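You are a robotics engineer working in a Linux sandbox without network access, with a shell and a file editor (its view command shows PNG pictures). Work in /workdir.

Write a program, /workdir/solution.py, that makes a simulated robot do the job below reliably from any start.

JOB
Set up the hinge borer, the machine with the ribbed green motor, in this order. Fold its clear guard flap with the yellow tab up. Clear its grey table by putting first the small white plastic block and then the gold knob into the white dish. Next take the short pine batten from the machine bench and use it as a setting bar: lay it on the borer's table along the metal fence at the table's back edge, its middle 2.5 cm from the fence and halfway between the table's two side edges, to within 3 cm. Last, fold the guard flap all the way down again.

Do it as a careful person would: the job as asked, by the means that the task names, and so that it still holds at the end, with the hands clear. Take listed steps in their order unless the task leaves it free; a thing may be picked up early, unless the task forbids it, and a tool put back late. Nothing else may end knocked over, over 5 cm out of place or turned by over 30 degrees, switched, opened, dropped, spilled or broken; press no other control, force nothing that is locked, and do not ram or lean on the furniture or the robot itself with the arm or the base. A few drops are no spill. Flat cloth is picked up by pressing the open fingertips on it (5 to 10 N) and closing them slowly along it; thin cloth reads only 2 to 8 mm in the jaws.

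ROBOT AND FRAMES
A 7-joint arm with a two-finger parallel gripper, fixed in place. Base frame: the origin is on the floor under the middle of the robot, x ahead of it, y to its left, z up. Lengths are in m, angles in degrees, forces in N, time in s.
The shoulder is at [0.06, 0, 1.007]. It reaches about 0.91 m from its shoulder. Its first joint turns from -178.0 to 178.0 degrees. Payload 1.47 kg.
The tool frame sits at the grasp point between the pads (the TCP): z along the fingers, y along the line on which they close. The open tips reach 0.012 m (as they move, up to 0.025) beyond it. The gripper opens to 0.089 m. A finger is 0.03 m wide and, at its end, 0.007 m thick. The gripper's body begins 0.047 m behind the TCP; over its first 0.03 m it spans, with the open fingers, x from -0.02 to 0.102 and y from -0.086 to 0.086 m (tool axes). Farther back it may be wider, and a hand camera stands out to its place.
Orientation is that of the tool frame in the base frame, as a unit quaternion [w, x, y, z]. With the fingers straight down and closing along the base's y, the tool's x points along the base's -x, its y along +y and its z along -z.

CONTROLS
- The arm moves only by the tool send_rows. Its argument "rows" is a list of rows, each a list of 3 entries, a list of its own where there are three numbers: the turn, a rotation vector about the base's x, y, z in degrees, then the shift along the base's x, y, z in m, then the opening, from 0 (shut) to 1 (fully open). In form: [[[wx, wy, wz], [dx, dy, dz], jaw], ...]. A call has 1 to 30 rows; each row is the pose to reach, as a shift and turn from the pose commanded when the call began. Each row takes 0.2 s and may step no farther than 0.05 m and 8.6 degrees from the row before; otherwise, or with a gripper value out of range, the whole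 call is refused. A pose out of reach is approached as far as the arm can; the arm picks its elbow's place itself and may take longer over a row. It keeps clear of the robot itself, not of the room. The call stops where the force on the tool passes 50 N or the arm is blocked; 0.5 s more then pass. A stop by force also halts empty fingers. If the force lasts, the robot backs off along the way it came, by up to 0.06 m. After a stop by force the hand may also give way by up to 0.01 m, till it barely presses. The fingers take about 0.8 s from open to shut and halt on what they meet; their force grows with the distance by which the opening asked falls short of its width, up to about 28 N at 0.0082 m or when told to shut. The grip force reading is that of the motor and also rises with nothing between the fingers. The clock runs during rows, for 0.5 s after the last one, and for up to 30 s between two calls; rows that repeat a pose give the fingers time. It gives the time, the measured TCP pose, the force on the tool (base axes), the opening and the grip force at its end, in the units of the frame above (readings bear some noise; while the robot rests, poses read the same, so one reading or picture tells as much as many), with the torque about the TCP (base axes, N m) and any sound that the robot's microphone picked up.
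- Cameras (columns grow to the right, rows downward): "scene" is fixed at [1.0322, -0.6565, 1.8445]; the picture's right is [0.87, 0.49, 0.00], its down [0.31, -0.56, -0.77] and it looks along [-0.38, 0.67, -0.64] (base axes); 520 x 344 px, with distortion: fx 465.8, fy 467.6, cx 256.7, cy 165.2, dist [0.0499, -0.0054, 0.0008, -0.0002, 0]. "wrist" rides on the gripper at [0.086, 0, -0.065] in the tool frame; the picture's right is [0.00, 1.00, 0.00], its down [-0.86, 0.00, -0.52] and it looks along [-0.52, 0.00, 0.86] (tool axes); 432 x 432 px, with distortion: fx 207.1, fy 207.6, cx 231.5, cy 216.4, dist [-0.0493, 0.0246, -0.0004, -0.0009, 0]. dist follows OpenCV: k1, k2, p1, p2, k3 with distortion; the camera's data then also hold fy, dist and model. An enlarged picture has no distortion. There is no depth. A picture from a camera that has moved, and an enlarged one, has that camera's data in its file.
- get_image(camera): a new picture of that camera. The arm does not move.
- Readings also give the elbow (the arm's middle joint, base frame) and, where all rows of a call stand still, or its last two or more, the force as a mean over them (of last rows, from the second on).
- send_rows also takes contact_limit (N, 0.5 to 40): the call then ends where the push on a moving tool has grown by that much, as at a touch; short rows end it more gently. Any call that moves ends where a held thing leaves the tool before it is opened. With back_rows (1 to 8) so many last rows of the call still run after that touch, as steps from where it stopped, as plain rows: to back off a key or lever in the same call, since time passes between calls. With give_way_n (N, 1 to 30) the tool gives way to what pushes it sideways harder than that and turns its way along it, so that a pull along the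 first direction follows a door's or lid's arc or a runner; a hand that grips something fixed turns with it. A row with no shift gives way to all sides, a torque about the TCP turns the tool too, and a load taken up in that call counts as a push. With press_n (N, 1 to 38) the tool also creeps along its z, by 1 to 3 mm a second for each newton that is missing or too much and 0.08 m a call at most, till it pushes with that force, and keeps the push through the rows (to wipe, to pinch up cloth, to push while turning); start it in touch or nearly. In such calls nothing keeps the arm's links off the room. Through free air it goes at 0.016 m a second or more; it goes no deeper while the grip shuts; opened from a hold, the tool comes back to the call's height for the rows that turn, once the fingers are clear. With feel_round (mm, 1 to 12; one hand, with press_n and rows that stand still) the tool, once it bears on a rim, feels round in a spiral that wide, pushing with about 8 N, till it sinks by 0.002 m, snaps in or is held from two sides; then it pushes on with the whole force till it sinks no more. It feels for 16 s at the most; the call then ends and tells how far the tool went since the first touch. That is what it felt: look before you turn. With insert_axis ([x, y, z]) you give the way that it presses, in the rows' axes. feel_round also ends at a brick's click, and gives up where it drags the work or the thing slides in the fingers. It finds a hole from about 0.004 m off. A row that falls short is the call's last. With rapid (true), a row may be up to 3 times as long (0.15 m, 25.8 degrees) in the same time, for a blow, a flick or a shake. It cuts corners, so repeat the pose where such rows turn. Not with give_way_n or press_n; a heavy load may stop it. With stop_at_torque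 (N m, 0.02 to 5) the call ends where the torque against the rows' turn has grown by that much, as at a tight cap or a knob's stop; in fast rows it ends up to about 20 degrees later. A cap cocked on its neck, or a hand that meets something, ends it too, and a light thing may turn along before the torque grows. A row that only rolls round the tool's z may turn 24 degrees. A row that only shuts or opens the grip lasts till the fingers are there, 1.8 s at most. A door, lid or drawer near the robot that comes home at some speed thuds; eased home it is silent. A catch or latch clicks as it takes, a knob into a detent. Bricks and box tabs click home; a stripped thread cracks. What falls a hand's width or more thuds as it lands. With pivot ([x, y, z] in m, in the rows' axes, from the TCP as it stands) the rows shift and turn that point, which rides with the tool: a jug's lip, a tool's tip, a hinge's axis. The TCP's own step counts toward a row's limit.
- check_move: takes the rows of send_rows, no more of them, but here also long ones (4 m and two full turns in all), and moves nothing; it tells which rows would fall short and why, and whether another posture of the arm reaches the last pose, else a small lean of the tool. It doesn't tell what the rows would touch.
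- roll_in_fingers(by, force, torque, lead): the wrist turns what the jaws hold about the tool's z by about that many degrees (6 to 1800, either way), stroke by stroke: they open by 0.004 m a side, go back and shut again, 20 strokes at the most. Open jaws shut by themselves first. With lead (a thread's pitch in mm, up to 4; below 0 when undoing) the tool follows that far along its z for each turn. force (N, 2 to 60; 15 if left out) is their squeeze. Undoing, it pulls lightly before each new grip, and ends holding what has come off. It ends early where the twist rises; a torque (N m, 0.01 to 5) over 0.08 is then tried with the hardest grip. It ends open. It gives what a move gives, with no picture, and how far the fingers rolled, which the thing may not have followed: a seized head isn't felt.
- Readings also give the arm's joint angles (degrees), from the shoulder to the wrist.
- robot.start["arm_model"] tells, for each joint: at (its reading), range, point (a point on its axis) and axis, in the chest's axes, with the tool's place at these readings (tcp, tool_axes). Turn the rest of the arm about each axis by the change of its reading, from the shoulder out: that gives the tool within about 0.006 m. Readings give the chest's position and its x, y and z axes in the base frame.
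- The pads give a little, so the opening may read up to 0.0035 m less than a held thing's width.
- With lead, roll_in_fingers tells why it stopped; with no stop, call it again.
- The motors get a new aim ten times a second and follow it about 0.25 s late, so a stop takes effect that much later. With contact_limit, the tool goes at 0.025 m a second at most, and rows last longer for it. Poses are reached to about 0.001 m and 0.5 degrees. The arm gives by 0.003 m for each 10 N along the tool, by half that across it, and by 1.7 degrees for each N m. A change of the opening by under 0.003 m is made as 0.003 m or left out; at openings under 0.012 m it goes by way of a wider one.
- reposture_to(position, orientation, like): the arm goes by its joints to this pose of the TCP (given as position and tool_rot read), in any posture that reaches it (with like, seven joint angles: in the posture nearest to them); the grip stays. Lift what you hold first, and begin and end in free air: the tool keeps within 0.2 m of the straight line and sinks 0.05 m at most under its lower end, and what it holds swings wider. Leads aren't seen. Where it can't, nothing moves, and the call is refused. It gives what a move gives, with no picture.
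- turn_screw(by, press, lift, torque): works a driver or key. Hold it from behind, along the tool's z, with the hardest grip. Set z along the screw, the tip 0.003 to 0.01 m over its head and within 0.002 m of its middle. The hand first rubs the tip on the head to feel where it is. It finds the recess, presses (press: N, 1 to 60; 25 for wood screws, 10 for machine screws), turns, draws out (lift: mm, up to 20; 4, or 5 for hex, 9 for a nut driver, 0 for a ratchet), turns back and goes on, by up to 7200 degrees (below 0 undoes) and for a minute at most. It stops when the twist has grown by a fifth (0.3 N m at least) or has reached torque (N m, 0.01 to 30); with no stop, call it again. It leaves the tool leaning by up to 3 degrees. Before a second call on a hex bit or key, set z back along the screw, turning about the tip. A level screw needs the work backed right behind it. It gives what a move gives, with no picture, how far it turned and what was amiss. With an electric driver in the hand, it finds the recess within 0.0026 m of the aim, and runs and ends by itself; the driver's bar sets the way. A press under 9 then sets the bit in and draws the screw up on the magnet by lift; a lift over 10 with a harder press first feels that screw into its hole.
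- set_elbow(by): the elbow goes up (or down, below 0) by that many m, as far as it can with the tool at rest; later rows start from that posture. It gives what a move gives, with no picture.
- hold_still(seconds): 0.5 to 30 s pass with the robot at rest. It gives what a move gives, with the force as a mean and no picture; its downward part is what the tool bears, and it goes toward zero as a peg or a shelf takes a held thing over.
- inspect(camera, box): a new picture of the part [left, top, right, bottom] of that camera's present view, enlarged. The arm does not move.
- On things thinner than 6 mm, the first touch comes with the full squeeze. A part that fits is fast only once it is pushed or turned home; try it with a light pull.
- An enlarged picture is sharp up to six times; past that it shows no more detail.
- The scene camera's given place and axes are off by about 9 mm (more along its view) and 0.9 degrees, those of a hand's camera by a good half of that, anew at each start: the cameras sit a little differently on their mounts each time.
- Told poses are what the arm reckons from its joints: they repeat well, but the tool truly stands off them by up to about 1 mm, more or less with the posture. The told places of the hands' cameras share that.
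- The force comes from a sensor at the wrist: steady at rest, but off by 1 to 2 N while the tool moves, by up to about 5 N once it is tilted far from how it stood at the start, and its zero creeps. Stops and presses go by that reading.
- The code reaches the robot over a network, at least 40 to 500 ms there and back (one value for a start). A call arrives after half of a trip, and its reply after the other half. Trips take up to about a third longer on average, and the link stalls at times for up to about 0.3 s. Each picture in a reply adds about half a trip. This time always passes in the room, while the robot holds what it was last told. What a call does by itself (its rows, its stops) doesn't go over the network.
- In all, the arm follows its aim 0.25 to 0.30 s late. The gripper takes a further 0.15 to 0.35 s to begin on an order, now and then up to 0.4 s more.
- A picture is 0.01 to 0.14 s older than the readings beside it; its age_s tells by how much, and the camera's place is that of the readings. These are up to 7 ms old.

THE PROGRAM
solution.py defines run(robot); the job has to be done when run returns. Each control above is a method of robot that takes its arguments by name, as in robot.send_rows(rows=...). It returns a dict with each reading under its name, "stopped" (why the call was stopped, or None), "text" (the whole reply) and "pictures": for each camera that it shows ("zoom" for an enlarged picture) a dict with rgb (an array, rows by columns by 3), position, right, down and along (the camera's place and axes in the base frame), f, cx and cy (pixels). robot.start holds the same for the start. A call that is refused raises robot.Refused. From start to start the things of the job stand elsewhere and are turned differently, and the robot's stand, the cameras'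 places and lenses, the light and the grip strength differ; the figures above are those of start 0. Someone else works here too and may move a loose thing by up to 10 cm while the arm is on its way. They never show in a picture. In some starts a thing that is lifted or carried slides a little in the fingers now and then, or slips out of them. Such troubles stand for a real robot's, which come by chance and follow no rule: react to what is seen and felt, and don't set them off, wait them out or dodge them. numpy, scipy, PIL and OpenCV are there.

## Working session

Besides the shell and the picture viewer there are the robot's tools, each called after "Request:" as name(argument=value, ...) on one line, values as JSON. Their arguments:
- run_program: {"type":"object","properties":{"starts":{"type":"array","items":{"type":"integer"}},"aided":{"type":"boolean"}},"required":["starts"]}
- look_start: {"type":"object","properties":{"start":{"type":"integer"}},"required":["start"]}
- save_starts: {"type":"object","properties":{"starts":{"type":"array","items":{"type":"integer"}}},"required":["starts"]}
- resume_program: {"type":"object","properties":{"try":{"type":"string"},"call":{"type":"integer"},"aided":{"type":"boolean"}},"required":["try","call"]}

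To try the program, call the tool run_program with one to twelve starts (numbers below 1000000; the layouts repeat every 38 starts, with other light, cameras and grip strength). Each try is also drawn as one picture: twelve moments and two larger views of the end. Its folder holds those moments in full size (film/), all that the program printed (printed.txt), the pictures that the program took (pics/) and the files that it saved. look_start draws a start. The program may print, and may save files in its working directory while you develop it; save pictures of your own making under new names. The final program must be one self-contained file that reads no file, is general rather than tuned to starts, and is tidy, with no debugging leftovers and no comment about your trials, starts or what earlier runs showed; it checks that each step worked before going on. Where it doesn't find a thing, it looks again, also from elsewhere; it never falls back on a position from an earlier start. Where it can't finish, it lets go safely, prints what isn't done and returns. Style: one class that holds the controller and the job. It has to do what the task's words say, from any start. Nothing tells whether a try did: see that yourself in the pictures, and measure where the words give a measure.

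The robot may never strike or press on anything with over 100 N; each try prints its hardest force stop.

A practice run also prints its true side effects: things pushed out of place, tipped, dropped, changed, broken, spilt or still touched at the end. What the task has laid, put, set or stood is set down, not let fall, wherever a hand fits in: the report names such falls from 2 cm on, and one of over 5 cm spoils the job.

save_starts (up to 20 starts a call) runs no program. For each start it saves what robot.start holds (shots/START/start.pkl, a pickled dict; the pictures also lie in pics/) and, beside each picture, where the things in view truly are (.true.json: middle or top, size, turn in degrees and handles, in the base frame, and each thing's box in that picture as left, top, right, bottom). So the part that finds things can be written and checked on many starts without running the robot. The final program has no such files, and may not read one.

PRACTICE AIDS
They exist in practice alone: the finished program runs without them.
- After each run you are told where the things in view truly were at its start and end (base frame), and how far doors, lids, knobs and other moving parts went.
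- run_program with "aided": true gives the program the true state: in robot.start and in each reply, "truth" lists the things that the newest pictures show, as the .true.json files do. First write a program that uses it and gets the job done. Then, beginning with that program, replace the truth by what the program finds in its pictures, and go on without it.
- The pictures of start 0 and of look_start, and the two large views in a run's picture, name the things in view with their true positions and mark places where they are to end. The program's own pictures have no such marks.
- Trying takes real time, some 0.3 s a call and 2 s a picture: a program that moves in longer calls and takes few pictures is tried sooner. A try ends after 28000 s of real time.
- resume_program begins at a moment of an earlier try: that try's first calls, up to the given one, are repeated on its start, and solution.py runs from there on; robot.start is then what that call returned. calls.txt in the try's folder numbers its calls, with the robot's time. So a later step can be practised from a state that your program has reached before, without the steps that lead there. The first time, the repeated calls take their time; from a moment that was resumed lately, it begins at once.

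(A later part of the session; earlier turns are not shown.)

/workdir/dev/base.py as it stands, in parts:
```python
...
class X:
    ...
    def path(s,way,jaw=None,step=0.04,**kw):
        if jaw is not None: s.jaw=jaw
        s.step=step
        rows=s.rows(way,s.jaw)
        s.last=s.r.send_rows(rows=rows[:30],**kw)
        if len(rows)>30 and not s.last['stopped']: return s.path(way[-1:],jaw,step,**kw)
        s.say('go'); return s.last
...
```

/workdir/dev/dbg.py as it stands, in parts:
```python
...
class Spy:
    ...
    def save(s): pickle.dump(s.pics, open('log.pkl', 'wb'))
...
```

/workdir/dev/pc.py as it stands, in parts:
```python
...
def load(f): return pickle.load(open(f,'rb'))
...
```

View /tmp/dishes.png

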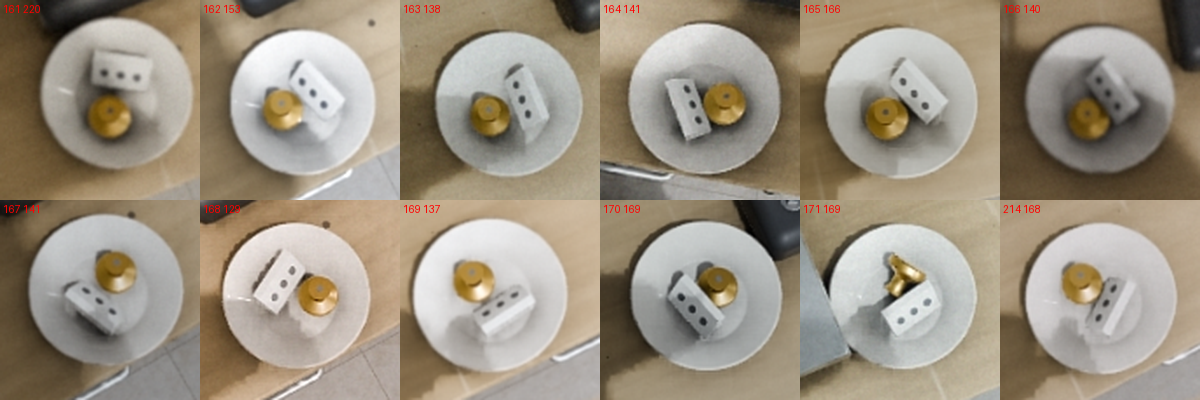

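View /tmp/w161.png

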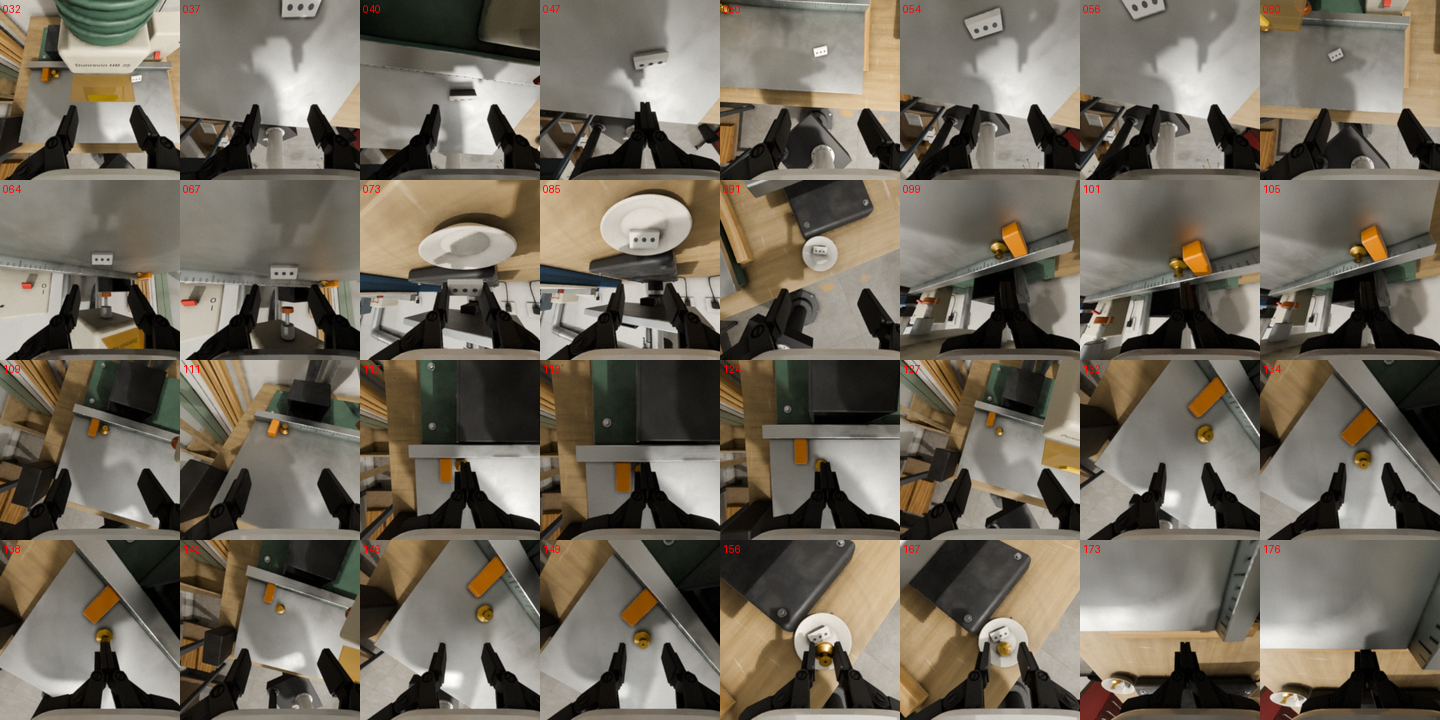

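View /tmp/w170.png

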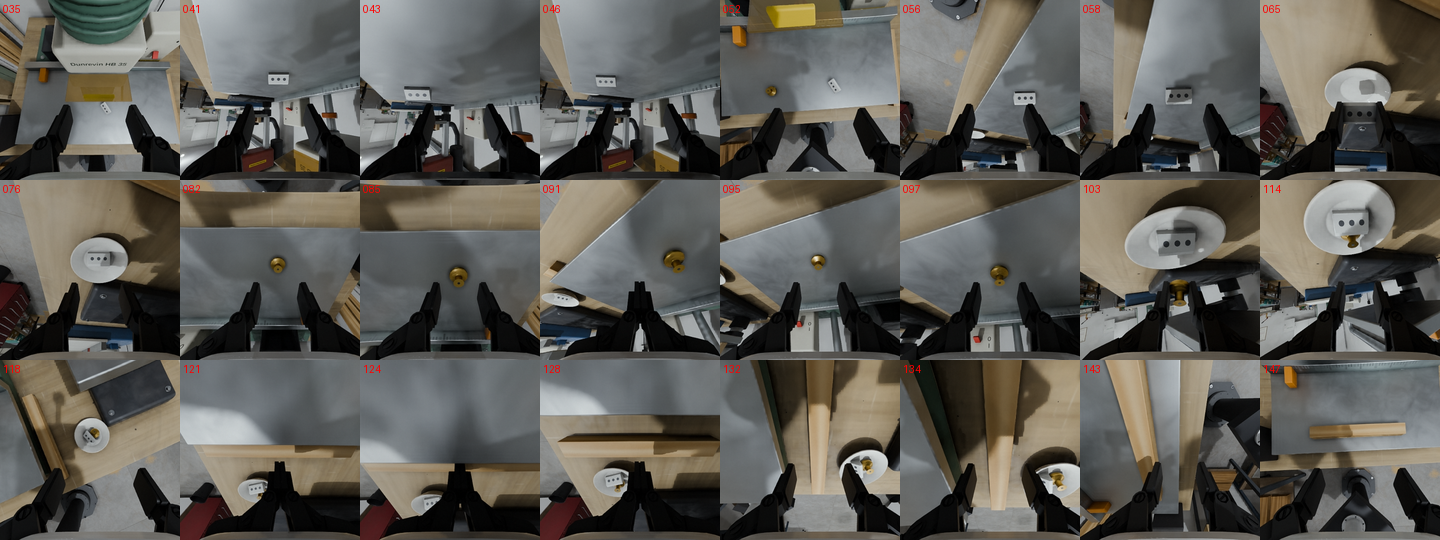

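View /tmp/w171.png

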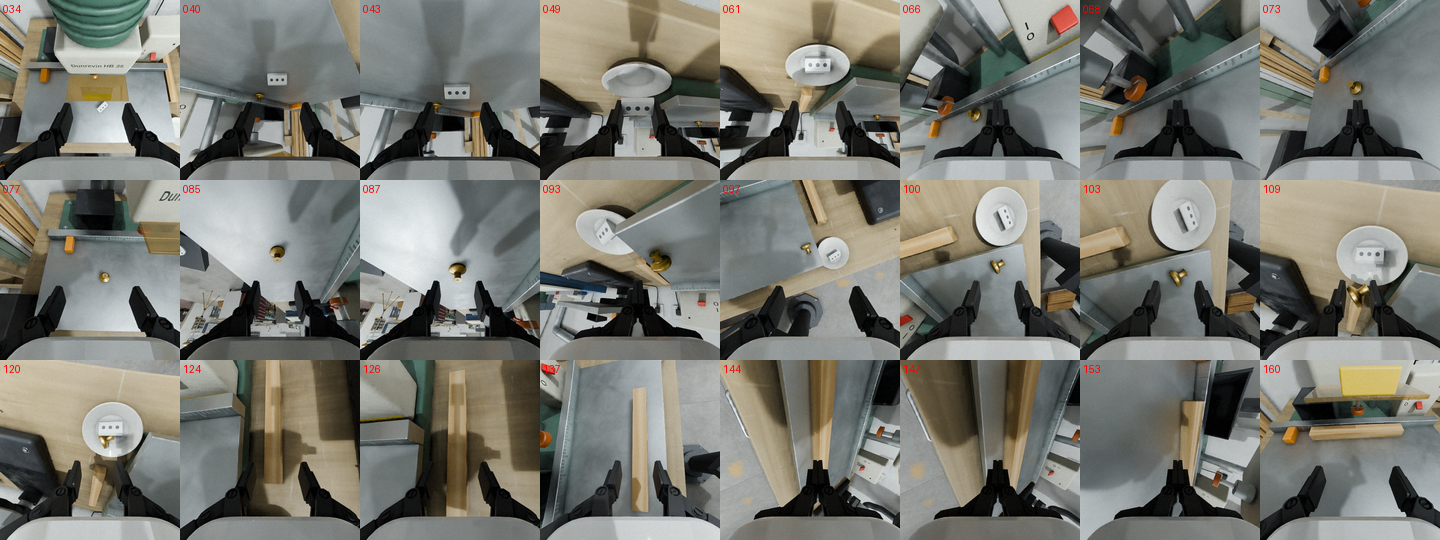

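Request:
run_program(starts=[172,173,174,177,178,179,180,181,182,183,184,185], aided=false)

```text
start 172: the program ran to its end; ended at 303 s after 151 calls; force stops 0; side effects: none; picture: runs/038_start172/film.png
truly, at the start (base frame, m): hinge borer guard middle [0.443, -0.443, 1.071], turned to -0.0 degrees (shut 0.0, open 100.0); corner block middle [0.359, -0.444, 0.95], turned 112.0 degrees; trinket dish middle [-0.018, -0.657, 0.892], turned 33.0 degrees; door knob middle [0.554, -0.389, 0.952], turned 99.0 degrees; pine batten middle [0.172, -0.649, 0.894], turned 135.0 degrees; hinge borer table top [0.437, -0.437, 0.94], turned -135.0 degrees; hinge borer head middle [0.548, -0.549, 1.193], slid to -0.0 (shut 0.0, open 0.075)
truly, at the end (base frame, m): hinge borer guard middle [0.443, -0.443, 1.071], turned to 0.0 degrees (shut 0.0, open 100.0); corner block middle [-0.014, -0.649, 0.898], turned 66.0 degrees; trinket dish middle [-0.019, -0.66, 0.892], turned 32.0 degrees; door knob middle [-0.022, -0.678, 0.9], turned 63.0 degrees; pine batten middle [0.484, -0.49, 0.954], turned 45.0 degrees; hinge borer table top [0.437, -0.437, 0.94], turned -135.0 degrees; hinge borer head middle [0.548, -0.549, 1.193], slid to -0.0 (shut 0.0, open 0.075); spare bits drawer middle [0.416, -0.356, 0.75], slid to 0.0 (shut 0.0, open 0.338); stay unit middle [0.616, -0.091, 0.927], turned 45.0 degrees
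truly, parts that move: hinge borer guard turns from 0 (shut) to 100 (open) degrees: -0 at the start, -0 to 100 on the way, 0 at the end; hinge borer head slides from 0 (shut) to 75 (open) mm: -0 at the start, -0 to -0 on the way, -0 at the end; pillar drill guard turns from 0 (shut) to 95 (open) degrees: 90 at the start, 90 to 90 on the way, 90 at the end; pillar drill spindle turns from 0 (shut) to 360 (open) degrees: 0 at the start, 0 to 0 on the way, 0 at the end; hinge borer switch turns from 0 (shut) to 50 (open) degrees: -0 at the start, -0 to -0 on the way, -0 at the end; pillar drill quill slides from 0 (shut) to 70 (open) mm: -0 at the start, -0 to -0 on the way, -0 at the end; pillar drill switch turns from 0 (shut) to 50 (open) degrees: -0 at the start, -0 to -0 on the way, -0 at the end; edge tape drawer slides from 0 (shut) to 338 (open) mm: 0 at the start, 0 to 0 on the way, 0 at the end

start 173: the program ran to its end; ended at 326 s after 133 calls; force stops 0; side effects: none; picture: runs/038_start173/film.png
truly, at the start (base frame, m): hinge borer guard middle [0.478, 0.408, 1.071], turned to -0.0 degrees (shut 0.0, open 100.0); corner block middle [0.535, 0.25, 0.95], turned -158.0 degrees; trinket dish middle [0.718, -0.1, 0.892], turned -145.0 degrees; door knob middle [0.461, 0.42, 0.952], turned -89.0 degrees; pine batten middle [0.644, 0.104, 0.894], turned -135.0 degrees; hinge borer table top [0.472, 0.401, 0.94], turned -45.0 degrees; hinge borer spindle middle [0.527, 0.456, 1.058], turned to 0.0 degrees (shut 0.0, open 360.0)
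truly, at the end (base frame, m): hinge borer guard middle [0.478, 0.408, 1.071], turned to 0.0 degrees (shut 0.0, open 100.0); corner block middle [0.708, -0.097, 0.898], turned 163.0 degrees; trinket dish middle [0.719, -0.1, 0.892], turned -144.0 degrees; door knob middle [0.736, -0.105, 0.9], turned -123.0 degrees; pine batten middle [0.523, 0.452, 0.954], turned 135.0 degrees; hinge borer table top [0.472, 0.401, 0.94], turned -45.0 degrees; hinge borer spindle middle [0.527, 0.456, 1.058], turned to 0.0 degrees (shut 0.0, open 360.0); stay unit middle [0.155, 0.552, 0.927], turned 135.0 degrees; hinge borer head middle [0.584, 0.513, 1.193], slid to -0.0 (shut 0.0, open 0.075); spare bits drawer middle [0.392, 0.381, 0.75], slid to 0.0 (shut 0.0, open 0.338)
truly, parts that move: hinge borer guard turns from 0 (shut) to 100 (open) degrees: -0 at the start, -0 to 100 on the way, 0 at the end; hinge borer spindle turns from 0 (shut) to 360 (open) degrees: 0 at the start, 0 to 0 on the way, 0 at the end; hinge borer head slides from 0 (shut) to 75 (open) mm: -0 at the start, -0 to -0 on the way, -0 at the end; hinge borer switch turns from 0 (shut) to 50 (open) degrees: -0 at the start, -0 to -0 on the way, -0 at the end; hinge borer feed lever turns from 0 (shut) to 50 (open) degrees: -0 at the start, -0 to -0 on the way, -0 at the end; pillar drill guard turns from 0 (shut) to 95 (open) degrees: 90 at the start, 90 to 90 on the way, 90 at the end; pillar drill spindle turns from 0 (shut) to 360 (open) degrees: 0 at the start, 0 to 0 on the way, 0 at the end; pillar drill quill slides from 0 (shut) to 70 (open) mm: -0 at the start, -0 to -0 on the way, -0 at the end

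start 174: the program ran to its end; ended at 354 s after 188 calls; force stops 0; side effects: none; picture: runs/038_start174/film.png
truly, at the start (base frame, m): hinge borer guard middle [0.627, 0.0, 1.071], turned to -0.0 degrees (shut 0.0, open 100.0); corner block middle [0.587, -0.047, 0.95], turned -118.0 degrees; trinket dish middle [0.439, -0.489, 0.892], turned 108.0 degrees; door knob middle [0.681, 0.033, 0.952], turned 32.0 degrees; pine batten middle [0.724, -0.365, 0.894], turned 180.0 degrees; hinge borer table top [0.618, 0.0, 0.94], turned -90.0 degrees
truly, at the end (base frame, m): hinge borer guard middle [0.627, 0.0, 1.071], turned to 0.0 degrees (shut 0.0, open 100.0); trinket dish middle [0.439, -0.489, 0.892], turned 108.0 degrees; pine batten middle [0.691, -0.002, 0.954], turned 90.0 degrees; hinge borer table top [0.618, 0.0, 0.94], turned -90.0 degrees; hinge borer spindle middle [0.695, 0.0, 1.058], turned to 0.0 degrees (shut 0.0, open 360.0); stay unit middle [0.462, 0.35, 0.927], turned 90.0 degrees; hinge borer head middle [0.776, 0.0, 1.193], slid to -0.0 (shut 0.0, open 0.075); spare bits drawer middle [0.546, 0.042, 0.75], slid to 0.0 (shut 0.0, open 0.338)
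truly, parts that move: hinge borer guard turns from 0 (shut) to 100 (open) degrees: -0 at the start, -0 to 100 on the way, 0 at the end; pillar drill guard turns from 0 (shut) to 95 (open) degrees: 90 at the start, 90 to 90 on the way, 90 at the end; pillar drill spindle turns from 0 (shut) to 360 (open) degrees: 0 at the start, 0 to 0 on the way, 0 at the end; hinge borer switch turns from 0 (shut) to 50 (open) degrees: -0 at the start, -0 to -0 on the way, -0 at the end; pillar drill quill slides from 0 (shut) to 70 (open) mm: -0 at the start, -0 to -0 on the way, -0 at the end; pillar drill switch turns from 0 (shut) to 50 (open) degrees: -0 at the start, -0 to -0 on the way, -0 at the end; edge tape drawer slides from 0 (shut) to 338 (open) mm: 0 at the start, 0 to 0 on the way, 0 at the end; hinge borer spindle turns from 0 (shut) to 360 (open) degrees: 0 at the start, 0 to 0 on the way, 0 at the end
The knob slipped out of the fingers and is looked for again.
The knob slipped out of the fingers and is looked for again.

start 177: the program ran to its end; ended at 292 s after 159 calls; force stops 0; side effects: none; picture: runs/038_start177/film.png
truly, at the start (base frame, m): hinge borer guard middle [0.577, -0.05, 1.071], turned to -0.0 degrees (shut 0.0, open 100.0); corner block middle [0.55, -0.203, 0.95], turned -2.0 degrees; trinket dish middle [0.387, -0.521, 0.892], turned 62.0 degrees; door knob middle [0.635, 0.092, 0.952], turned 87.0 degrees; pine batten middle [0.569, -0.402, 0.894], turned -180.0 degrees; hinge borer table top [0.568, -0.05, 0.94], turned -90.0 degrees; hinge borer head middle [0.726, -0.05, 1.193], slid to -0.0 (shut 0.0, open 0.075); stay unit middle [0.45, 0.329, 0.927], turned 90.0 degrees
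truly, at the end (base frame, m): hinge borer guard middle [0.577, -0.05, 1.071], turned to 0.0 degrees (shut 0.0, open 100.0); corner block middle [0.381, -0.51, 0.898], turned -59.0 degrees; trinket dish middle [0.388, -0.521, 0.892], turned 61.0 degrees; door knob middle [0.395, -0.536, 0.9], turned 27.0 degrees; pine batten middle [0.641, -0.05, 0.954], turned 90.0 degrees; hinge borer table top [0.568, -0.05, 0.94], turned -90.0 degrees; hinge borer head middle [0.726, -0.05, 1.193], slid to -0.0 (shut 0.0, open 0.075); spare bits drawer middle [0.496, -0.007, 0.75], slid to 0.0 (shut 0.0, open 0.338); stay unit middle [0.45, 0.329, 0.927], turned 90.0 degrees
truly, parts that move: hinge borer guard turns from 0 (shut) to 100 (open) degrees: -0 at the start, -0 to 100 on the way, 0 at the end; hinge borer head slides from 0 (shut) to 75 (open) mm: -0 at the start, -0 to -0 on the way, -0 at the end; hinge borer switch turns from 0 (shut) to 50 (open) degrees: -0 at the start, -0 to -0 on the way, -0 at the end; pillar drill guard turns from 0 (shut) to 95 (open) degrees: 90 at the start, 90 to 90 on the way, 90 at the end; pillar drill spindle turns from 0 (shut) to 360 (open) degrees: 0 at the start, 0 to 0 on the way, 0 at the end; pillar drill quill slides from 0 (shut) to 70 (open) mm: -0 at the start, -0 to -0 on the way, -0 at the end; spare bits drawer slides from 0 (shut) to 338 (open) mm: 0 at the start, 0 to 0 on the way, 0 at the end; edge tape drawer slides from 0 (shut) to 338 (open) mm: 0 at the start, 0 to 0 on the way, 0 at the end

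start 178: the program ran to its end; ended at 328 s after 155 calls; force stops 0; side effects: none; picture: runs/038_start178/film.png
truly, at the start (base frame, m): hinge borer guard middle [0.577, 0.0, 1.071], turned to -0.0 degrees (shut 0.0, open 100.0); corner block middle [0.576, -0.209, 0.95], turned 172.0 degrees; trinket dish middle [0.414, -0.513, 0.892], turned 49.0 degrees; door knob middle [0.551, 0.068, 0.952], turned 103.0 degrees; pine batten middle [0.58, -0.366, 0.894], turned 180.0 degrees; hinge borer table top [0.568, 0.0, 0.94], turned -90.0 degrees; hinge borer spindle middle [0.645, 0.0, 1.058], turned to 0.0 degrees (shut 0.0, open 360.0); hinge borer head middle [0.726, 0.0, 1.193], slid to -0.0 (shut 0.0, open 0.075); hinge borer switch middle [0.696, -0.205, 1.004], turned to -0.0 degrees (shut 0.0, open 50.0)
truly, at the end (base frame, m): hinge borer guard middle [0.576, 0.0, 1.071], turned to 0.2 degrees (shut 0.0, open 100.0); corner block middle [0.405, -0.504, 0.898], turned 140.0 degrees; trinket dish middle [0.415, -0.513, 0.892], turned 49.0 degrees; door knob middle [0.426, -0.525, 0.9], turned -41.0 degrees; pine batten middle [0.641, 0.002, 0.954], turned -90.0 degrees; hinge borer table top [0.568, 0.0, 0.94], turned -90.0 degrees; hinge borer spindle middle [0.645, 0.0, 1.058], turned to 0.0 degrees (shut 0.0, open 360.0); stay unit middle [0.41, 0.35, 0.927], turned 90.0 degrees; hinge borer head middle [0.726, 0.0, 1.193], slid to -0.0 (shut 0.0, open 0.075); spare bits drawer middle [0.496, 0.042, 0.75], slid to 0.0 (shut 0.0, open 0.338)
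truly, parts that move: hinge borer guard turns from 0 (shut) to 100 (open) degrees: -0 at the start, -0 to 99.9 on the way, 0.2 at the end; hinge borer spindle turns from 0 (shut) to 360 (open) degrees: 0 at the start, 0 to 0 on the way, 0 at the end; hinge borer head slides from 0 (shut) to 75 (open) mm: -0 at the start, -0 to -0 on the way, -0 at the end; hinge borer switch turns from 0 (shut) to 50 (open) degrees: -0 at the start, -0 to -0 on the way, -0 at the end; pillar drill guard turns from 0 (shut) to 95 (open) degrees: 90 at the start, 90 to 90 on the way, 90 at the end; pillar drill switch turns from 0 (shut) to 50 (open) degrees: -0 at the start, -0 to -0 on the way, -0 at the end; pillar drill quill slides from 0 (shut) to 70 (open) mm: -0 at the start, -0 to -0 on the way, -0 at the end; pillar drill spindle turns from 0 (shut) to 360 (open) degrees: 0 at the start, 0 to 0 on the way, 0 at the end
The knob slipped out of the fingers and is looked for again.

start 179: the program ran to its end; ended at 261 s after 127 calls; force stops 0; side effects: none; picture: runs/038_start179/film.png
truly, at the start (base frame, m): hinge borer guard middle [0.677, -0.05, 1.071], turned to -0.0 degrees (shut 0.0, open 100.0); corner block middle [0.589, -0.259, 0.95], turned -162.0 degrees; trinket dish middle [0.483, -0.54, 0.892], turned -78.0 degrees; door knob middle [0.615, 0.064, 0.952], turned -75.0 degrees; pine batten middle [0.733, -0.445, 0.894], turned -180.0 degrees; hinge borer table top [0.668, -0.05, 0.94], turned -90.0 degrees
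truly, at the end (base frame, m): hinge borer guard middle [0.646, -0.05, 1.113], turned to 99.9 degrees (shut 0.0, open 100.0); corner block middle [0.488, -0.542, 0.898], turned -174.0 degrees; trinket dish middle [0.483, -0.54, 0.892], turned -78.0 degrees; door knob middle [0.464, -0.548, 0.901], turned -89.0 degrees; pine batten middle [0.738, -0.05, 0.954], turned -90.0 degrees; hinge borer table top [0.668, -0.05, 0.94], turned -90.0 degrees; hinge borer spindle middle [0.745, -0.05, 1.058], turned to 0.0 degrees (shut 0.0, open 360.0); spare bits drawer middle [0.596, -0.007, 0.75], slid to 0.0 (shut 0.0, open 0.338); hinge borer head middle [0.826, -0.05, 1.193], slid to -0.0 (shut 0.0, open 0.075); hinge borer switch middle [0.797, -0.255, 1.004], turned to -0.0 degrees (shut 0.0, open 50.0); stay unit middle [0.526, 0.3, 0.927], turned 90.0 degrees
truly, parts that move: hinge borer guard turns from 0 (shut) to 100 (open) degrees: -0 at the start, -0 to 100 on the way, 99.9 at the end; pillar drill guard turns from 0 (shut) to 95 (open) degrees: 90 at the start, 90 to 90 on the way, 90 at the end; pillar drill spindle turns from 0 (shut) to 360 (open) degrees: 0 at the start, 0 to 0 on the way, 0 at the end; pillar drill quill slides from 0 (shut) to 70 (open) mm: -0 at the start, -0 to -0 on the way, -0 at the end; hinge borer switch turns from 0 (shut) to 50 (open) degrees: -0 at the start, -0 to -0 on the way, -0 at the end; pillar drill switch turns from 0 (shut) to 50 (open) degrees: -0 at the start, -0 to -0 on the way, -0 at the end; edge tape drawer slides from 0 (shut) to 338 (open) mm: 0 at the start, 0 to 0 on the way, 0 at the end; hinge borer head slides from 0 (shut) to 75 (open) mm: -0 at the start, -0 to -0 on the way, -0 at the end
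Stopped, because the block is not in the dish. Not done: check the dish, fold the guard down.

start 180: the program ran to its end; ended at 281 s after 137 calls; force stops 0; side effects: none; picture: runs/038_start180/film.png
truly, at the start (base frame, m): hinge borer guard middle [0.478, -0.408, 1.071], turned to -0.0 degrees (shut 0.0, open 100.0); corner block middle [0.315, -0.426, 0.95], turned -12.0 degrees; trinket dish middle [0.03, -0.612, 0.892], turned -177.0 degrees; door knob middle [0.514, -0.245, 0.952], turned 101.0 degrees; pine batten middle [0.224, -0.631, 0.894], turned 135.0 degrees; hinge borer table top [0.472, -0.401, 0.94], turned -135.0 degrees
truly, at the end (base frame, m): hinge borer guard middle [0.478, -0.408, 1.071], turned to 0.0 degrees (shut 0.0, open 100.0); corner block middle [0.04, -0.618, 0.898], turned -23.0 degrees; trinket dish middle [0.028, -0.613, 0.892], turned -178.0 degrees; door knob middle [0.014, -0.609, 0.9], turned 0.0 degrees; pine batten middle [0.522, -0.453, 0.954], turned 45.0 degrees; hinge borer table top [0.472, -0.401, 0.94], turned -135.0 degrees; hinge borer spindle middle [0.527, -0.456, 1.058], turned to 0.0 degrees (shut 0.0, open 360.0); stay unit middle [0.607, -0.041, 0.927], turned 45.0 degrees; hinge borer head middle [0.584, -0.513, 1.193], slid to -0.0 (shut 0.0, open 0.075); spare bits drawer middle [0.452, -0.321, 0.75], slid to 0.0 (shut 0.0, open 0.338)
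truly, parts that move: hinge borer guard turns from 0 (shut) to 100 (open) degrees: -0 at the start, -0 to 99.8 on the way, 0 at the end; pillar drill guard turns from 0 (shut) to 95 (open) degrees: 90 at the start, 90 to 90 on the way, 90 at the end; pillar drill spindle turns from 0 (shut) to 360 (open) degrees: 0 at the start, 0 to 0 on the way, 0 at the end; pillar drill quill slides from 0 (shut) to 70 (open) mm: -0 at the start, -0 to -0 on the way, -0 at the end; pillar drill switch turns from 0 (shut) to 50 (open) degrees: -0 at the start, -0 to -0 on the way, -0 at the end; hinge borer switch turns from 0 (shut) to 50 (open) degrees: -0 at the start, -0 to -0 on the way, -0 at the end; edge tape drawer slides from 0 (shut) to 338 (open) mm: 0 at the start, 0 to 0 on the way, 0 at the end; hinge borer feed lever turns from 0 (shut) to 50 (open) degrees: -0 at the start, -0 to -0 on the way, -0 at the end

start 181: the program ran to its end; ended at 322 s after 148 calls; force stops 0; side effects: none; picture: runs/038_start181/film.png
truly, at the start (base frame, m): hinge borer guard middle [0.577, -0.05, 1.071], turned to -0.0 degrees (shut 0.0, open 100.0); corner block middle [0.582, -0.206, 0.95], turned -130.0 degrees; trinket dish middle [0.405, -0.639, 0.892], turned 166.0 degrees; door knob middle [0.626, 0.105, 0.952], turned -10.0 degrees; pine batten middle [0.666, -0.48, 0.894], turned -180.0 degrees; hinge borer table top [0.568, -0.05, 0.94], turned -90.0 degrees
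truly, at the end (base frame, m): hinge borer guard middle [0.577, -0.05, 1.071], turned to 0.0 degrees (shut 0.0, open 100.0); corner block middle [0.387, -0.641, 0.898], turned -174.0 degrees; trinket dish middle [0.405, -0.639, 0.892], turned 166.0 degrees; door knob middle [0.417, -0.648, 0.9], turned -63.0 degrees; pine batten middle [0.64, -0.051, 0.954], turned -90.0 degrees; hinge borer table top [0.568, -0.05, 0.94], turned -90.0 degrees; stay unit middle [0.421, 0.3, 0.927], turned 90.0 degrees; hinge borer head middle [0.726, -0.05, 1.193], slid to -0.0 (shut 0.0, open 0.075); spare bits drawer middle [0.496, -0.007, 0.75], slid to 0.0 (shut 0.0, open 0.338)
truly, parts that move: hinge borer guard turns from 0 (shut) to 100 (open) degrees: -0 at the start, -0 to 100 on the way, 0 at the end; hinge borer switch turns from 0 (shut) to 50 (open) degrees: -0 at the start, -0 to -0 on the way, -0 at the end; pillar drill guard turns from 0 (shut) to 95 (open) degrees: 90 at the start, 90 to 90 on the way, 90 at the end; pillar drill spindle turns from 0 (shut) to 360 (open) degrees: 0 at the start, 0 to 0 on the way, 0 at the end; pillar drill quill slides from 0 (shut) to 70 (open) mm: -0 at the start, -0 to -0 on the way, -0 at the end; pillar drill switch turns from 0 (shut) to 50 (open) degrees: -0 at the start, -0 to -0 on the way, -0 at the end; edge tape drawer slides from 0 (shut) to 338 (open) mm: 0 at the start, 0 to 0 on the way, 0 at the end; hinge borer head slides from 0 (shut) to 75 (open) mm: -0 at the start, -0 to -0 on the way, -0 at the end

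start 182: the program ran to its end; ended at 416 s after 212 calls; force stops 0; side effects: none; picture: runs/038_start182/film.png
truly, at the start (base frame, m): hinge borer guard middle [0.627, -0.05, 1.071], turned to -0.0 degrees (shut 0.0, open 100.0); corner block middle [0.524, -0.248, 0.95], turned 72.0 degrees; trinket dish middle [0.456, -0.555, 0.892], turned 132.0 degrees; door knob middle [0.686, -0.027, 0.952], turned -127.0 degrees; pine batten middle [0.489, -0.441, 0.894], turned -180.0 degrees; hinge borer table top [0.618, -0.05, 0.94], turned -90.0 degrees
truly, at the end (base frame, m): hinge borer guard middle [0.627, -0.05, 1.071], turned to 0.0 degrees (shut 0.0, open 100.0); corner block middle [0.448, -0.564, 0.898], turned 43.0 degrees; trinket dish middle [0.458, -0.553, 0.892], turned 133.0 degrees; door knob middle [0.47, -0.551, 0.9], turned -135.0 degrees; pine batten middle [0.689, -0.052, 0.954], turned 90.0 degrees; hinge borer table top [0.618, -0.05, 0.94], turned -90.0 degrees; stay unit middle [0.472, 0.3, 0.927], turned 90.0 degrees; hinge borer head middle [0.776, -0.05, 1.193], slid to -0.0 (shut 0.0, open 0.075); spare bits drawer middle [0.546, -0.007, 0.75], slid to 0.0 (shut 0.0, open 0.338)
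truly, parts that move: hinge borer guard turns from 0 (shut) to 100 (open) degrees: -0 at the start, -0 to 100 on the way, 0 at the end; hinge borer head slides from 0 (shut) to 75 (open) mm: -0 at the start, -0 to -0 on the way, -0 at the end; hinge borer feed lever turns from 0 (shut) to 50 (open) degrees: -0 at the start, -0 to -0 on the way, -0 at the end; pillar drill spindle turns from 0 (shut) to 360 (open) degrees: 0 at the start, 0 to 0 on the way, 0 at the end; edge tape drawer slides from 0 (shut) to 338 (open) mm: 0 at the start, 0 to 0 on the way, 0 at the end; hinge borer switch turns from 0 (shut) to 50 (open) degrees: -0 at the start, -0 to -0 on the way, -0 at the end; hinge borer spindle turns from 0 (shut) to 360 (open) degrees: 0 at the start, 0 to 0 on the way, 0 at the end; spare bits drawer slides from 0 (shut) to 338 (open) mm: 0 at the start, 0 to 0 on the way, 0 at the end
The knob slipped out of the fingers and is looked for again.

start 183: the program ran to its end; ended at 307 s after 145 calls; force stops 0; side effects: none; picture: runs/038_start183/film.png
truly, at the start (base frame, m): hinge borer guard middle [0.627, 0.0, 1.071], turned to -0.0 degrees (shut 0.0, open 100.0); corner block middle [0.587, -0.068, 0.95], turned 144.0 degrees; trinket dish middle [0.458, -0.512, 0.892], turned 112.0 degrees; door knob middle [0.666, 0.069, 0.952], turned -171.0 degrees; pine batten middle [0.702, -0.32, 0.894], turned -180.0 degrees; hinge borer table top [0.617, 0.0, 0.94], turned -90.0 degrees
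truly, at the end (base frame, m): hinge borer guard middle [0.627, 0.0, 1.071], turned to 0.0 degrees (shut 0.0, open 100.0); corner block middle [0.457, -0.501, 0.898], turned 91.0 degrees; trinket dish middle [0.459, -0.514, 0.892], turned 111.0 degrees; door knob middle [0.46, -0.528, 0.9], turned 155.0 degrees; pine batten middle [0.69, 0.001, 0.954], turned 90.0 degrees; hinge borer table top [0.617, 0.0, 0.94], turned -90.0 degrees; hinge borer spindle middle [0.695, 0.0, 1.058], turned to 0.0 degrees (shut 0.0, open 360.0); stay unit middle [0.5, 0.377, 0.927], turned 90.0 degrees; hinge borer head middle [0.776, 0.0, 1.193], slid to -0.0 (shut 0.0, open 0.075); spare bits drawer middle [0.546, 0.043, 0.75], slid to 0.0 (shut 0.0, open 0.338)
truly, parts that move: hinge borer guard turns from 0 (shut) to 100 (open) degrees: -0 at the start, -0 to 99.7 on the way, 0 at the end; pillar drill guard turns from 0 (shut) to 95 (open) degrees: 90 at the start, 90 to 90 on the way, 90 at the end; pillar drill switch turns from 0 (shut) to 50 (open) degrees: -0 at the start, -0 to -0 on the way, -0 at the end; pillar drill quill slides from 0 (shut) to 70 (open) mm: -0 at the start, -0 to -0 on the way, -0 at the end; pillar drill spindle turns from 0 (shut) to 360 (open) degrees: 0 at the start, 0 to 0 on the way, 0 at the end; hinge borer switch turns from 0 (shut) to 50 (open) degrees: -0 at the start, -0 to -0 on the way, -0 at the end; hinge borer spindle turns from 0 (shut) to 360 (open) degrees: 0 at the start, 0 to 0 on the way, 0 at the end; edge tape drawer slides from 0 (shut) to 338 (open) mm: 0 at the start, 0 to 0 on the way, 0 at the end

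start 184: the program ran to its end; ended at 368 s after 167 calls; force stops 0; side effects: none; picture: runs/038_start184/film.png
truly, at the start (base frame, m): hinge borer guard middle [0.577, -0.05, 1.071], turned to -0.0 degrees (shut 0.0, open 100.0); corner block middle [0.592, -0.242, 0.95], turned 84.0 degrees; trinket dish middle [0.398, -0.673, 0.892], turned -73.0 degrees; door knob middle [0.497, 0.075, 0.952], turned 120.0 degrees; pine batten middle [0.537, -0.409, 0.894], turned 180.0 degrees; hinge borer table top [0.568, -0.05, 0.94], turned -90.0 degrees; hinge borer spindle middle [0.645, -0.05, 1.058], turned to 0.0 degrees (shut 0.0, open 360.0); hinge borer head middle [0.726, -0.05, 1.193], slid to -0.0 (shut 0.0, open 0.075); stay unit middle [0.41, 0.3, 0.927], turned 90.0 degrees
truly, at the end (base frame, m): hinge borer guard middle [0.577, -0.05, 1.071], turned to 0.0 degrees (shut 0.0, open 100.0); corner block middle [0.413, -0.665, 0.898], turned 27.0 degrees; trinket dish middle [0.397, -0.672, 0.892], turned -73.0 degrees; door knob middle [0.393, -0.688, 0.9], turned -1.0 degrees; pine batten middle [0.641, -0.052, 0.954], turned 90.0 degrees; hinge borer table top [0.568, -0.05, 0.94], turned -90.0 degrees; hinge borer spindle middle [0.645, -0.05, 1.058], turned to 0.0 degrees (shut 0.0, open 360.0); stay unit middle [0.41, 0.3, 0.927], turned 90.0 degrees; hinge borer head middle [0.726, -0.05, 1.193], slid to -0.0 (shut 0.0, open 0.075); spare bits drawer middle [0.496, -0.008, 0.75], slid to 0.0 (shut 0.0, open 0.338)
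truly, parts that move: hinge borer guard turns from 0 (shut) to 100 (open) degrees: -0 at the start, -0 to 100 on the way, 0 at the end; hinge borer spindle turns from 0 (shut) to 360 (open) degrees: 0 at the start, 0 to 0 on the way, 0 at the end; hinge borer head slides from 0 (shut) to 75 (open) mm: -0 at the start, -0 to -0 on the way, -0 at the end; hinge borer switch turns from 0 (shut) to 50 (open) degrees: -0 at the start, -0 to -0 on the way, -0 at the end; hinge borer feed lever turns from 0 (shut) to 50 (open) degrees: -0 at the start, -0 to -0 on the way, -0 at the end; pillar drill guard turns from 0 (shut) to 95 (open) degrees: 90 at the start, 90 to 90 on the way, 90 at the end; pillar drill quill slides from 0 (shut) to 70 (open) mm: -0 at the start, -0 to -0 on the way, -0 at the end; pillar drill switch turns from 0 (shut) to 50 (open) degrees: -0 at the start, -0 to -0 on the way, -0 at the end

start 185: the program ran to its end; ended at 280 s after 138 calls; force stops 0; side effects: none; picture: runs/038_start185/film.png
truly, at the start (base frame, m): hinge borer guard middle [0.443, 0.372, 1.071], turned to -0.0 degrees (shut 0.0, open 100.0); corner block middle [0.43, 0.215, 0.95], turned -90.0 degrees; trinket dish middle [0.731, -0.161, 0.892], turned 161.0 degrees; door knob middle [0.368, 0.405, 0.952], turned 50.0 degrees; pine batten middle [0.798, 0.102, 0.894], turned -135.0 degrees; hinge borer table top [0.437, 0.366, 0.94], turned -45.0 degrees; hinge borer spindle middle [0.491, 0.421, 1.058], turned to 0.0 degrees (shut 0.0, open 360.0); hinge borer head middle [0.549, 0.478, 1.193], slid to -0.0 (shut 0.0, open 0.075)
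truly, at the end (base frame, m): hinge borer guard middle [0.443, 0.372, 1.071], turned to 0.0 degrees (shut 0.0, open 100.0); corner block middle [0.72, -0.173, 0.898], turned -133.0 degrees; trinket dish middle [0.731, -0.161, 0.892], turned 161.0 degrees; door knob middle [0.738, -0.153, 0.9], turned -52.0 degrees; pine batten middle [0.488, 0.416, 0.954], turned -46.0 degrees; hinge borer table top [0.437, 0.366, 0.94], turned -45.0 degrees; hinge borer spindle middle [0.491, 0.421, 1.058], turned to 0.0 degrees (shut 0.0, open 360.0); stay unit middle [0.085, 0.509, 0.927], turned 135.0 degrees; hinge borer head middle [0.549, 0.478, 1.193], slid to -0.0 (shut 0.0, open 0.075); spare bits drawer middle [0.356, 0.346, 0.75], slid to 0.0 (shut 0.0, open 0.338)
truly, parts that move: hinge borer guard turns from 0 (shut) to 100 (open) degrees: -0 at the start, -0 to 99.5 on the way, 0 at the end; hinge borer spindle turns from 0 (shut) to 360 (open) degrees: 0 at the start, 0 to 0 on the way, 0 at the end; hinge borer head slides from 0 (shut) to 75 (open) mm: -0 at the start, -0 to -0 on the way, -0 at the end; pillar drill spindle turns from 0 (shut) to 360 (open) degrees: 0 at the start, 0 to 0 on the way, 0 at the end; edge tape drawer slides from 0 (shut) to 338 (open) mm: 0 at the start, 0 to 0 on the way, 0 at the end; hinge borer switch turns from 0 (shut) to 50 (open) degrees: -0 at the start, -0 to -0 on the way, -0 at the end; spare bits drawer slides from 0 (shut) to 338 (open) mm: 0 at the start, 0 to 0 on the way, 0 at the end
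```

```bash
cd /workdir && tail -32 runs/038_start179/calls.txt | tr '\n' ';'; echo; python3 - <<'E'
import glob, os, json, numpy as np
from PIL import Image, ImageDraw
fs=sorted(glob.glob('runs/038_start179/pics/*_wrist.png'))[-5:]
P=np.array([0.439,-0.489,0.895])
for f in sorted(glob.glob('runs/038_start174/pics/*_wrist.json')):
    j=json.load(open(f)); v=P-np.array(j['position']); z=v@np.array(j['along'])
    if z<0.1: continue
    u=j['cx']+j['f']*(v@np.array(j['right']))/z; w=j['cy']+j['f']*(v@np.array(j['down']))/z
    if 50<u<380 and 50<w<270 and np.linalg.norm(v)<0.42 and -v[2]/np.linalg.norm(v)>0.6: best=f[:-4]+'png'
fs.append(best)
M=Image.new('RGB',(1296,864))
for i,f in enumerate(fs):
    t=Image.open(f).convert('RGB'); ImageDraw.Draw(t).text((3,3),f[9:17]+' '+os.path.basename(f)[:3],fill=(255,0,0)); M.paste(t,((i%3)*432,(i//3)*432))
M.save('/tmp/w179.png')
E
sed -n '/    def heights_at/,/    def guard_angle/p' solution.py
```

```text
93 215.5 s send_rows;94 215.6 s get_image;95 216.9 s reposture_to;96 218.5 s reposture_to;97 220.1 s reposture_to;98 222.3 s send_rows;99 222.4 s get_image;100 222.6 s get_image;101 225.0 s reposture_to;102 226.5 s reposture_to;103 227.9 s reposture_to;104 230.1 s reposture_to;105 230.2 s get_image;106 230.4 s get_image;107 234.8 s send_rows;108 235.2 s get_image;109 235.9 s get_image;110 237.7 s get_image;111 238.4 s get_image;112 240.3 s get_image;113 242.1 s get_image;114 242.8 s get_image;115 244.5 s get_image;116 246.3 s get_image;117 248.1 s get_image;118 249.8 s get_image;119 251.6 s get_image;120 254.8 s send_rows;121 256.6 s reposture_to;122 258.2 s reposture_to;123 259.5 s reposture_to;124 260.8 s reposture_to;
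    def heights_at(self, name, spots):
        """The height of what a thing would stand on at each spot (0 off the bench), and whether it can rest there."""
        (x, y), slim = spots[:, :2].T, min(SIZES[name]) / 2 - 0.004
        bases = [(np.max([x0 - x, x - x1, y0 - y, y - y1], axis=0), top)
                 for x0, x1, y0, y1, bottom, top in FIXTURES.values() if 0.5 < bottom < 0.95]
        heights, beside = (np.max([top * (outside < margin) for outside, top in bases], axis=0)
                           for margin in (0.0, slim))
        allowed = np.isin(heights, (BENCH_Z, TABLE_Z)) & (beside <= heights) & (y > WORK_SPAN[0]) & (y < WORK_SPAN[1])
        if name in SMALL and "batten" in self.things:
            centre, axes = self.things["batten"]
            outside = np.abs((spots[:, :2] - centre[:2]) @ axes[:2]) - np.array(SIZES["batten"]) / 2
            heights[outside.max(1) < 0] = centre[2] + depth_of("batten", axes)
            allowed &= (outside.max(1) > slim) | ((outside.max(1) < 0) & (outside[:, 0] < -0.02))
        if name in SMALL and "dish" in self.things:
            radius = np.linalg.norm(spots[:, :2] - self.things["dish"][0][:2], axis=1)
            hollow = np.interp(radius, (0.022, 0.055), (DISH_FLOOR, BENCH_Z + 0.024))
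            heights = np.where(radius < 0.055, hollow, heights)
            allowed &= (radius < 0.036) | (radius > 0.058)
        return heights, allowed

    def resting(self, name, centre, axes):
        """The pose in which a thing comes to rest when it is let go."""
        axes = levelled(name, axes)
        floor = max(self.heights_at(name, centre[None])[0][0], BENCH_Z)
        return np.append(centre[:2], floor + depth_of(name, axes)), axes

    def refine(self, name, views, centre, axes, step, rounds=4, pull=0.0):
        """Slide and turn a thing's pose until its outline fits best; give the pose and the fit.

        `pull` is what each step away from the given pose costs.
        """
        is_round = name == "dish" or (name == "knob" and abs(axes[2, 2]) > 0.9)
        spin = 0.0 if is_round else np.degrees(step / max(SIZES[name]) * 2)

        def poses(trials):
            shifts = trials @ np.eye(trials.shape[1], 3) * (1, 1, 0)
            return centre + shifts, turn("z", trials[:, -1:] * bool(spin)) @ axes

        def score(trials):
            away = np.linalg.norm(trials / steps * (1, 1, 2.5)[:len(steps)], axis=1)
            return outline_fit(name, views, *poses(trials)) - pull * away

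        steps = np.array([step, step, spin] if spin else [step, step])
        best, fit = climb(score, 0 * steps, steps, rounds)
        return tuple(part[0] for part in poses(best[None])), fit

    def search(self, name, views, around, radius, lying, headings):
        """The pose near a point in which the views show a thing best, and the fit."""
        pitch = 0.004 if name in SMALL else 0.006
        grid = np.arange(-radius, radius + 0.001, pitch)
        spots = np.stack(np.meshgrid(grid, grid), -1).reshape(-1, 2) + around[:2]
        floors, allowed = self.heights_at(name, spots)
        places = np.c_[spots, floors + depth_of(name, lying)][allowed]
        likely = np.zeros(len(places), bool)
        for view in views:
            likely |= may_show(name, view, places)
        places, turns = places[likely], turn("z", np.array(headings)[:, None]) @ lying
        spot, way = np.indices((len(places), len(turns))).reshape(2, -1)
        for share in (0.45, -0.45, 0.2, -0.2) * (name == "batten"):
            stations = places[spot] + share * SIZES[name][0] * turns[way, :, 0]
            clear = self.heights_at(name, stations[:, :2])[0] < places[spot, 2]
            spot, way = spot[clear], way[clear]
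        if not len(spot):
            return None, 0.0
        for stride, keep in ((3, 1500), (1, 150)):
            fits = np.concatenate([outline_fit(name, views, places[spot[part]], turns[way[part]], pitch / 2, stride)
                                   for part in np.array_split(np.arange(len(spot)), len(spot) // 10000 + 1)])
            order = np.argsort(-fits)[:keep]
            spot, way = spot[order], way[order]
        results = []
        while len(spot) and len(results) < 16:
            results.append(self.refine(name, views, places[spot[0]], turns[way[0]], pitch / 2.5))
            other = ((np.linalg.norm(places[spot] - places[spot[0]], axis=1) > 1.2 * pitch)
                     | (turns[way, :, 0] @ turns[way[0], :, 0] < 0.8))
            spot, way = spot[other], way[other]
        allowed = self.heights_at(name, np.array([pose[0] for pose, _ in results]))[1]
        return max(compress(results, allowed), key=lambda result: result[1], default=(None, 0.0))

    def recognise(self, name, views, radius):
        """The pose in which the views show a thing, within a radius of where it was last seen; None if they do not."""
        (least, sure), options = FITS[name], [(0.0, None)]
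        if name in self.things and any(shown_share(name, view, *self.things[name]) >= 0.3 for view in views):
            pose, fit = self.refine(name, views, *self.things[name], 0.002, pull=0.01)
            if outline_fit(name, views, *stack([pose]), unseen=0.5)[0] > 1.4 * sure:
                return pose
            options += [(1.15 * fit, pose)] * int(fit > least)
        for lying, headings, weight in RESTS[name]:
            pose, fit = self.search(name, views, self.last_seen[name], radius, lying, headings)
            options += [(weight * fit, pose)] * int(fit > sure)
        return max(options, key=lambda option: option[0])[1]

    def guard_angle(self, expected):
```

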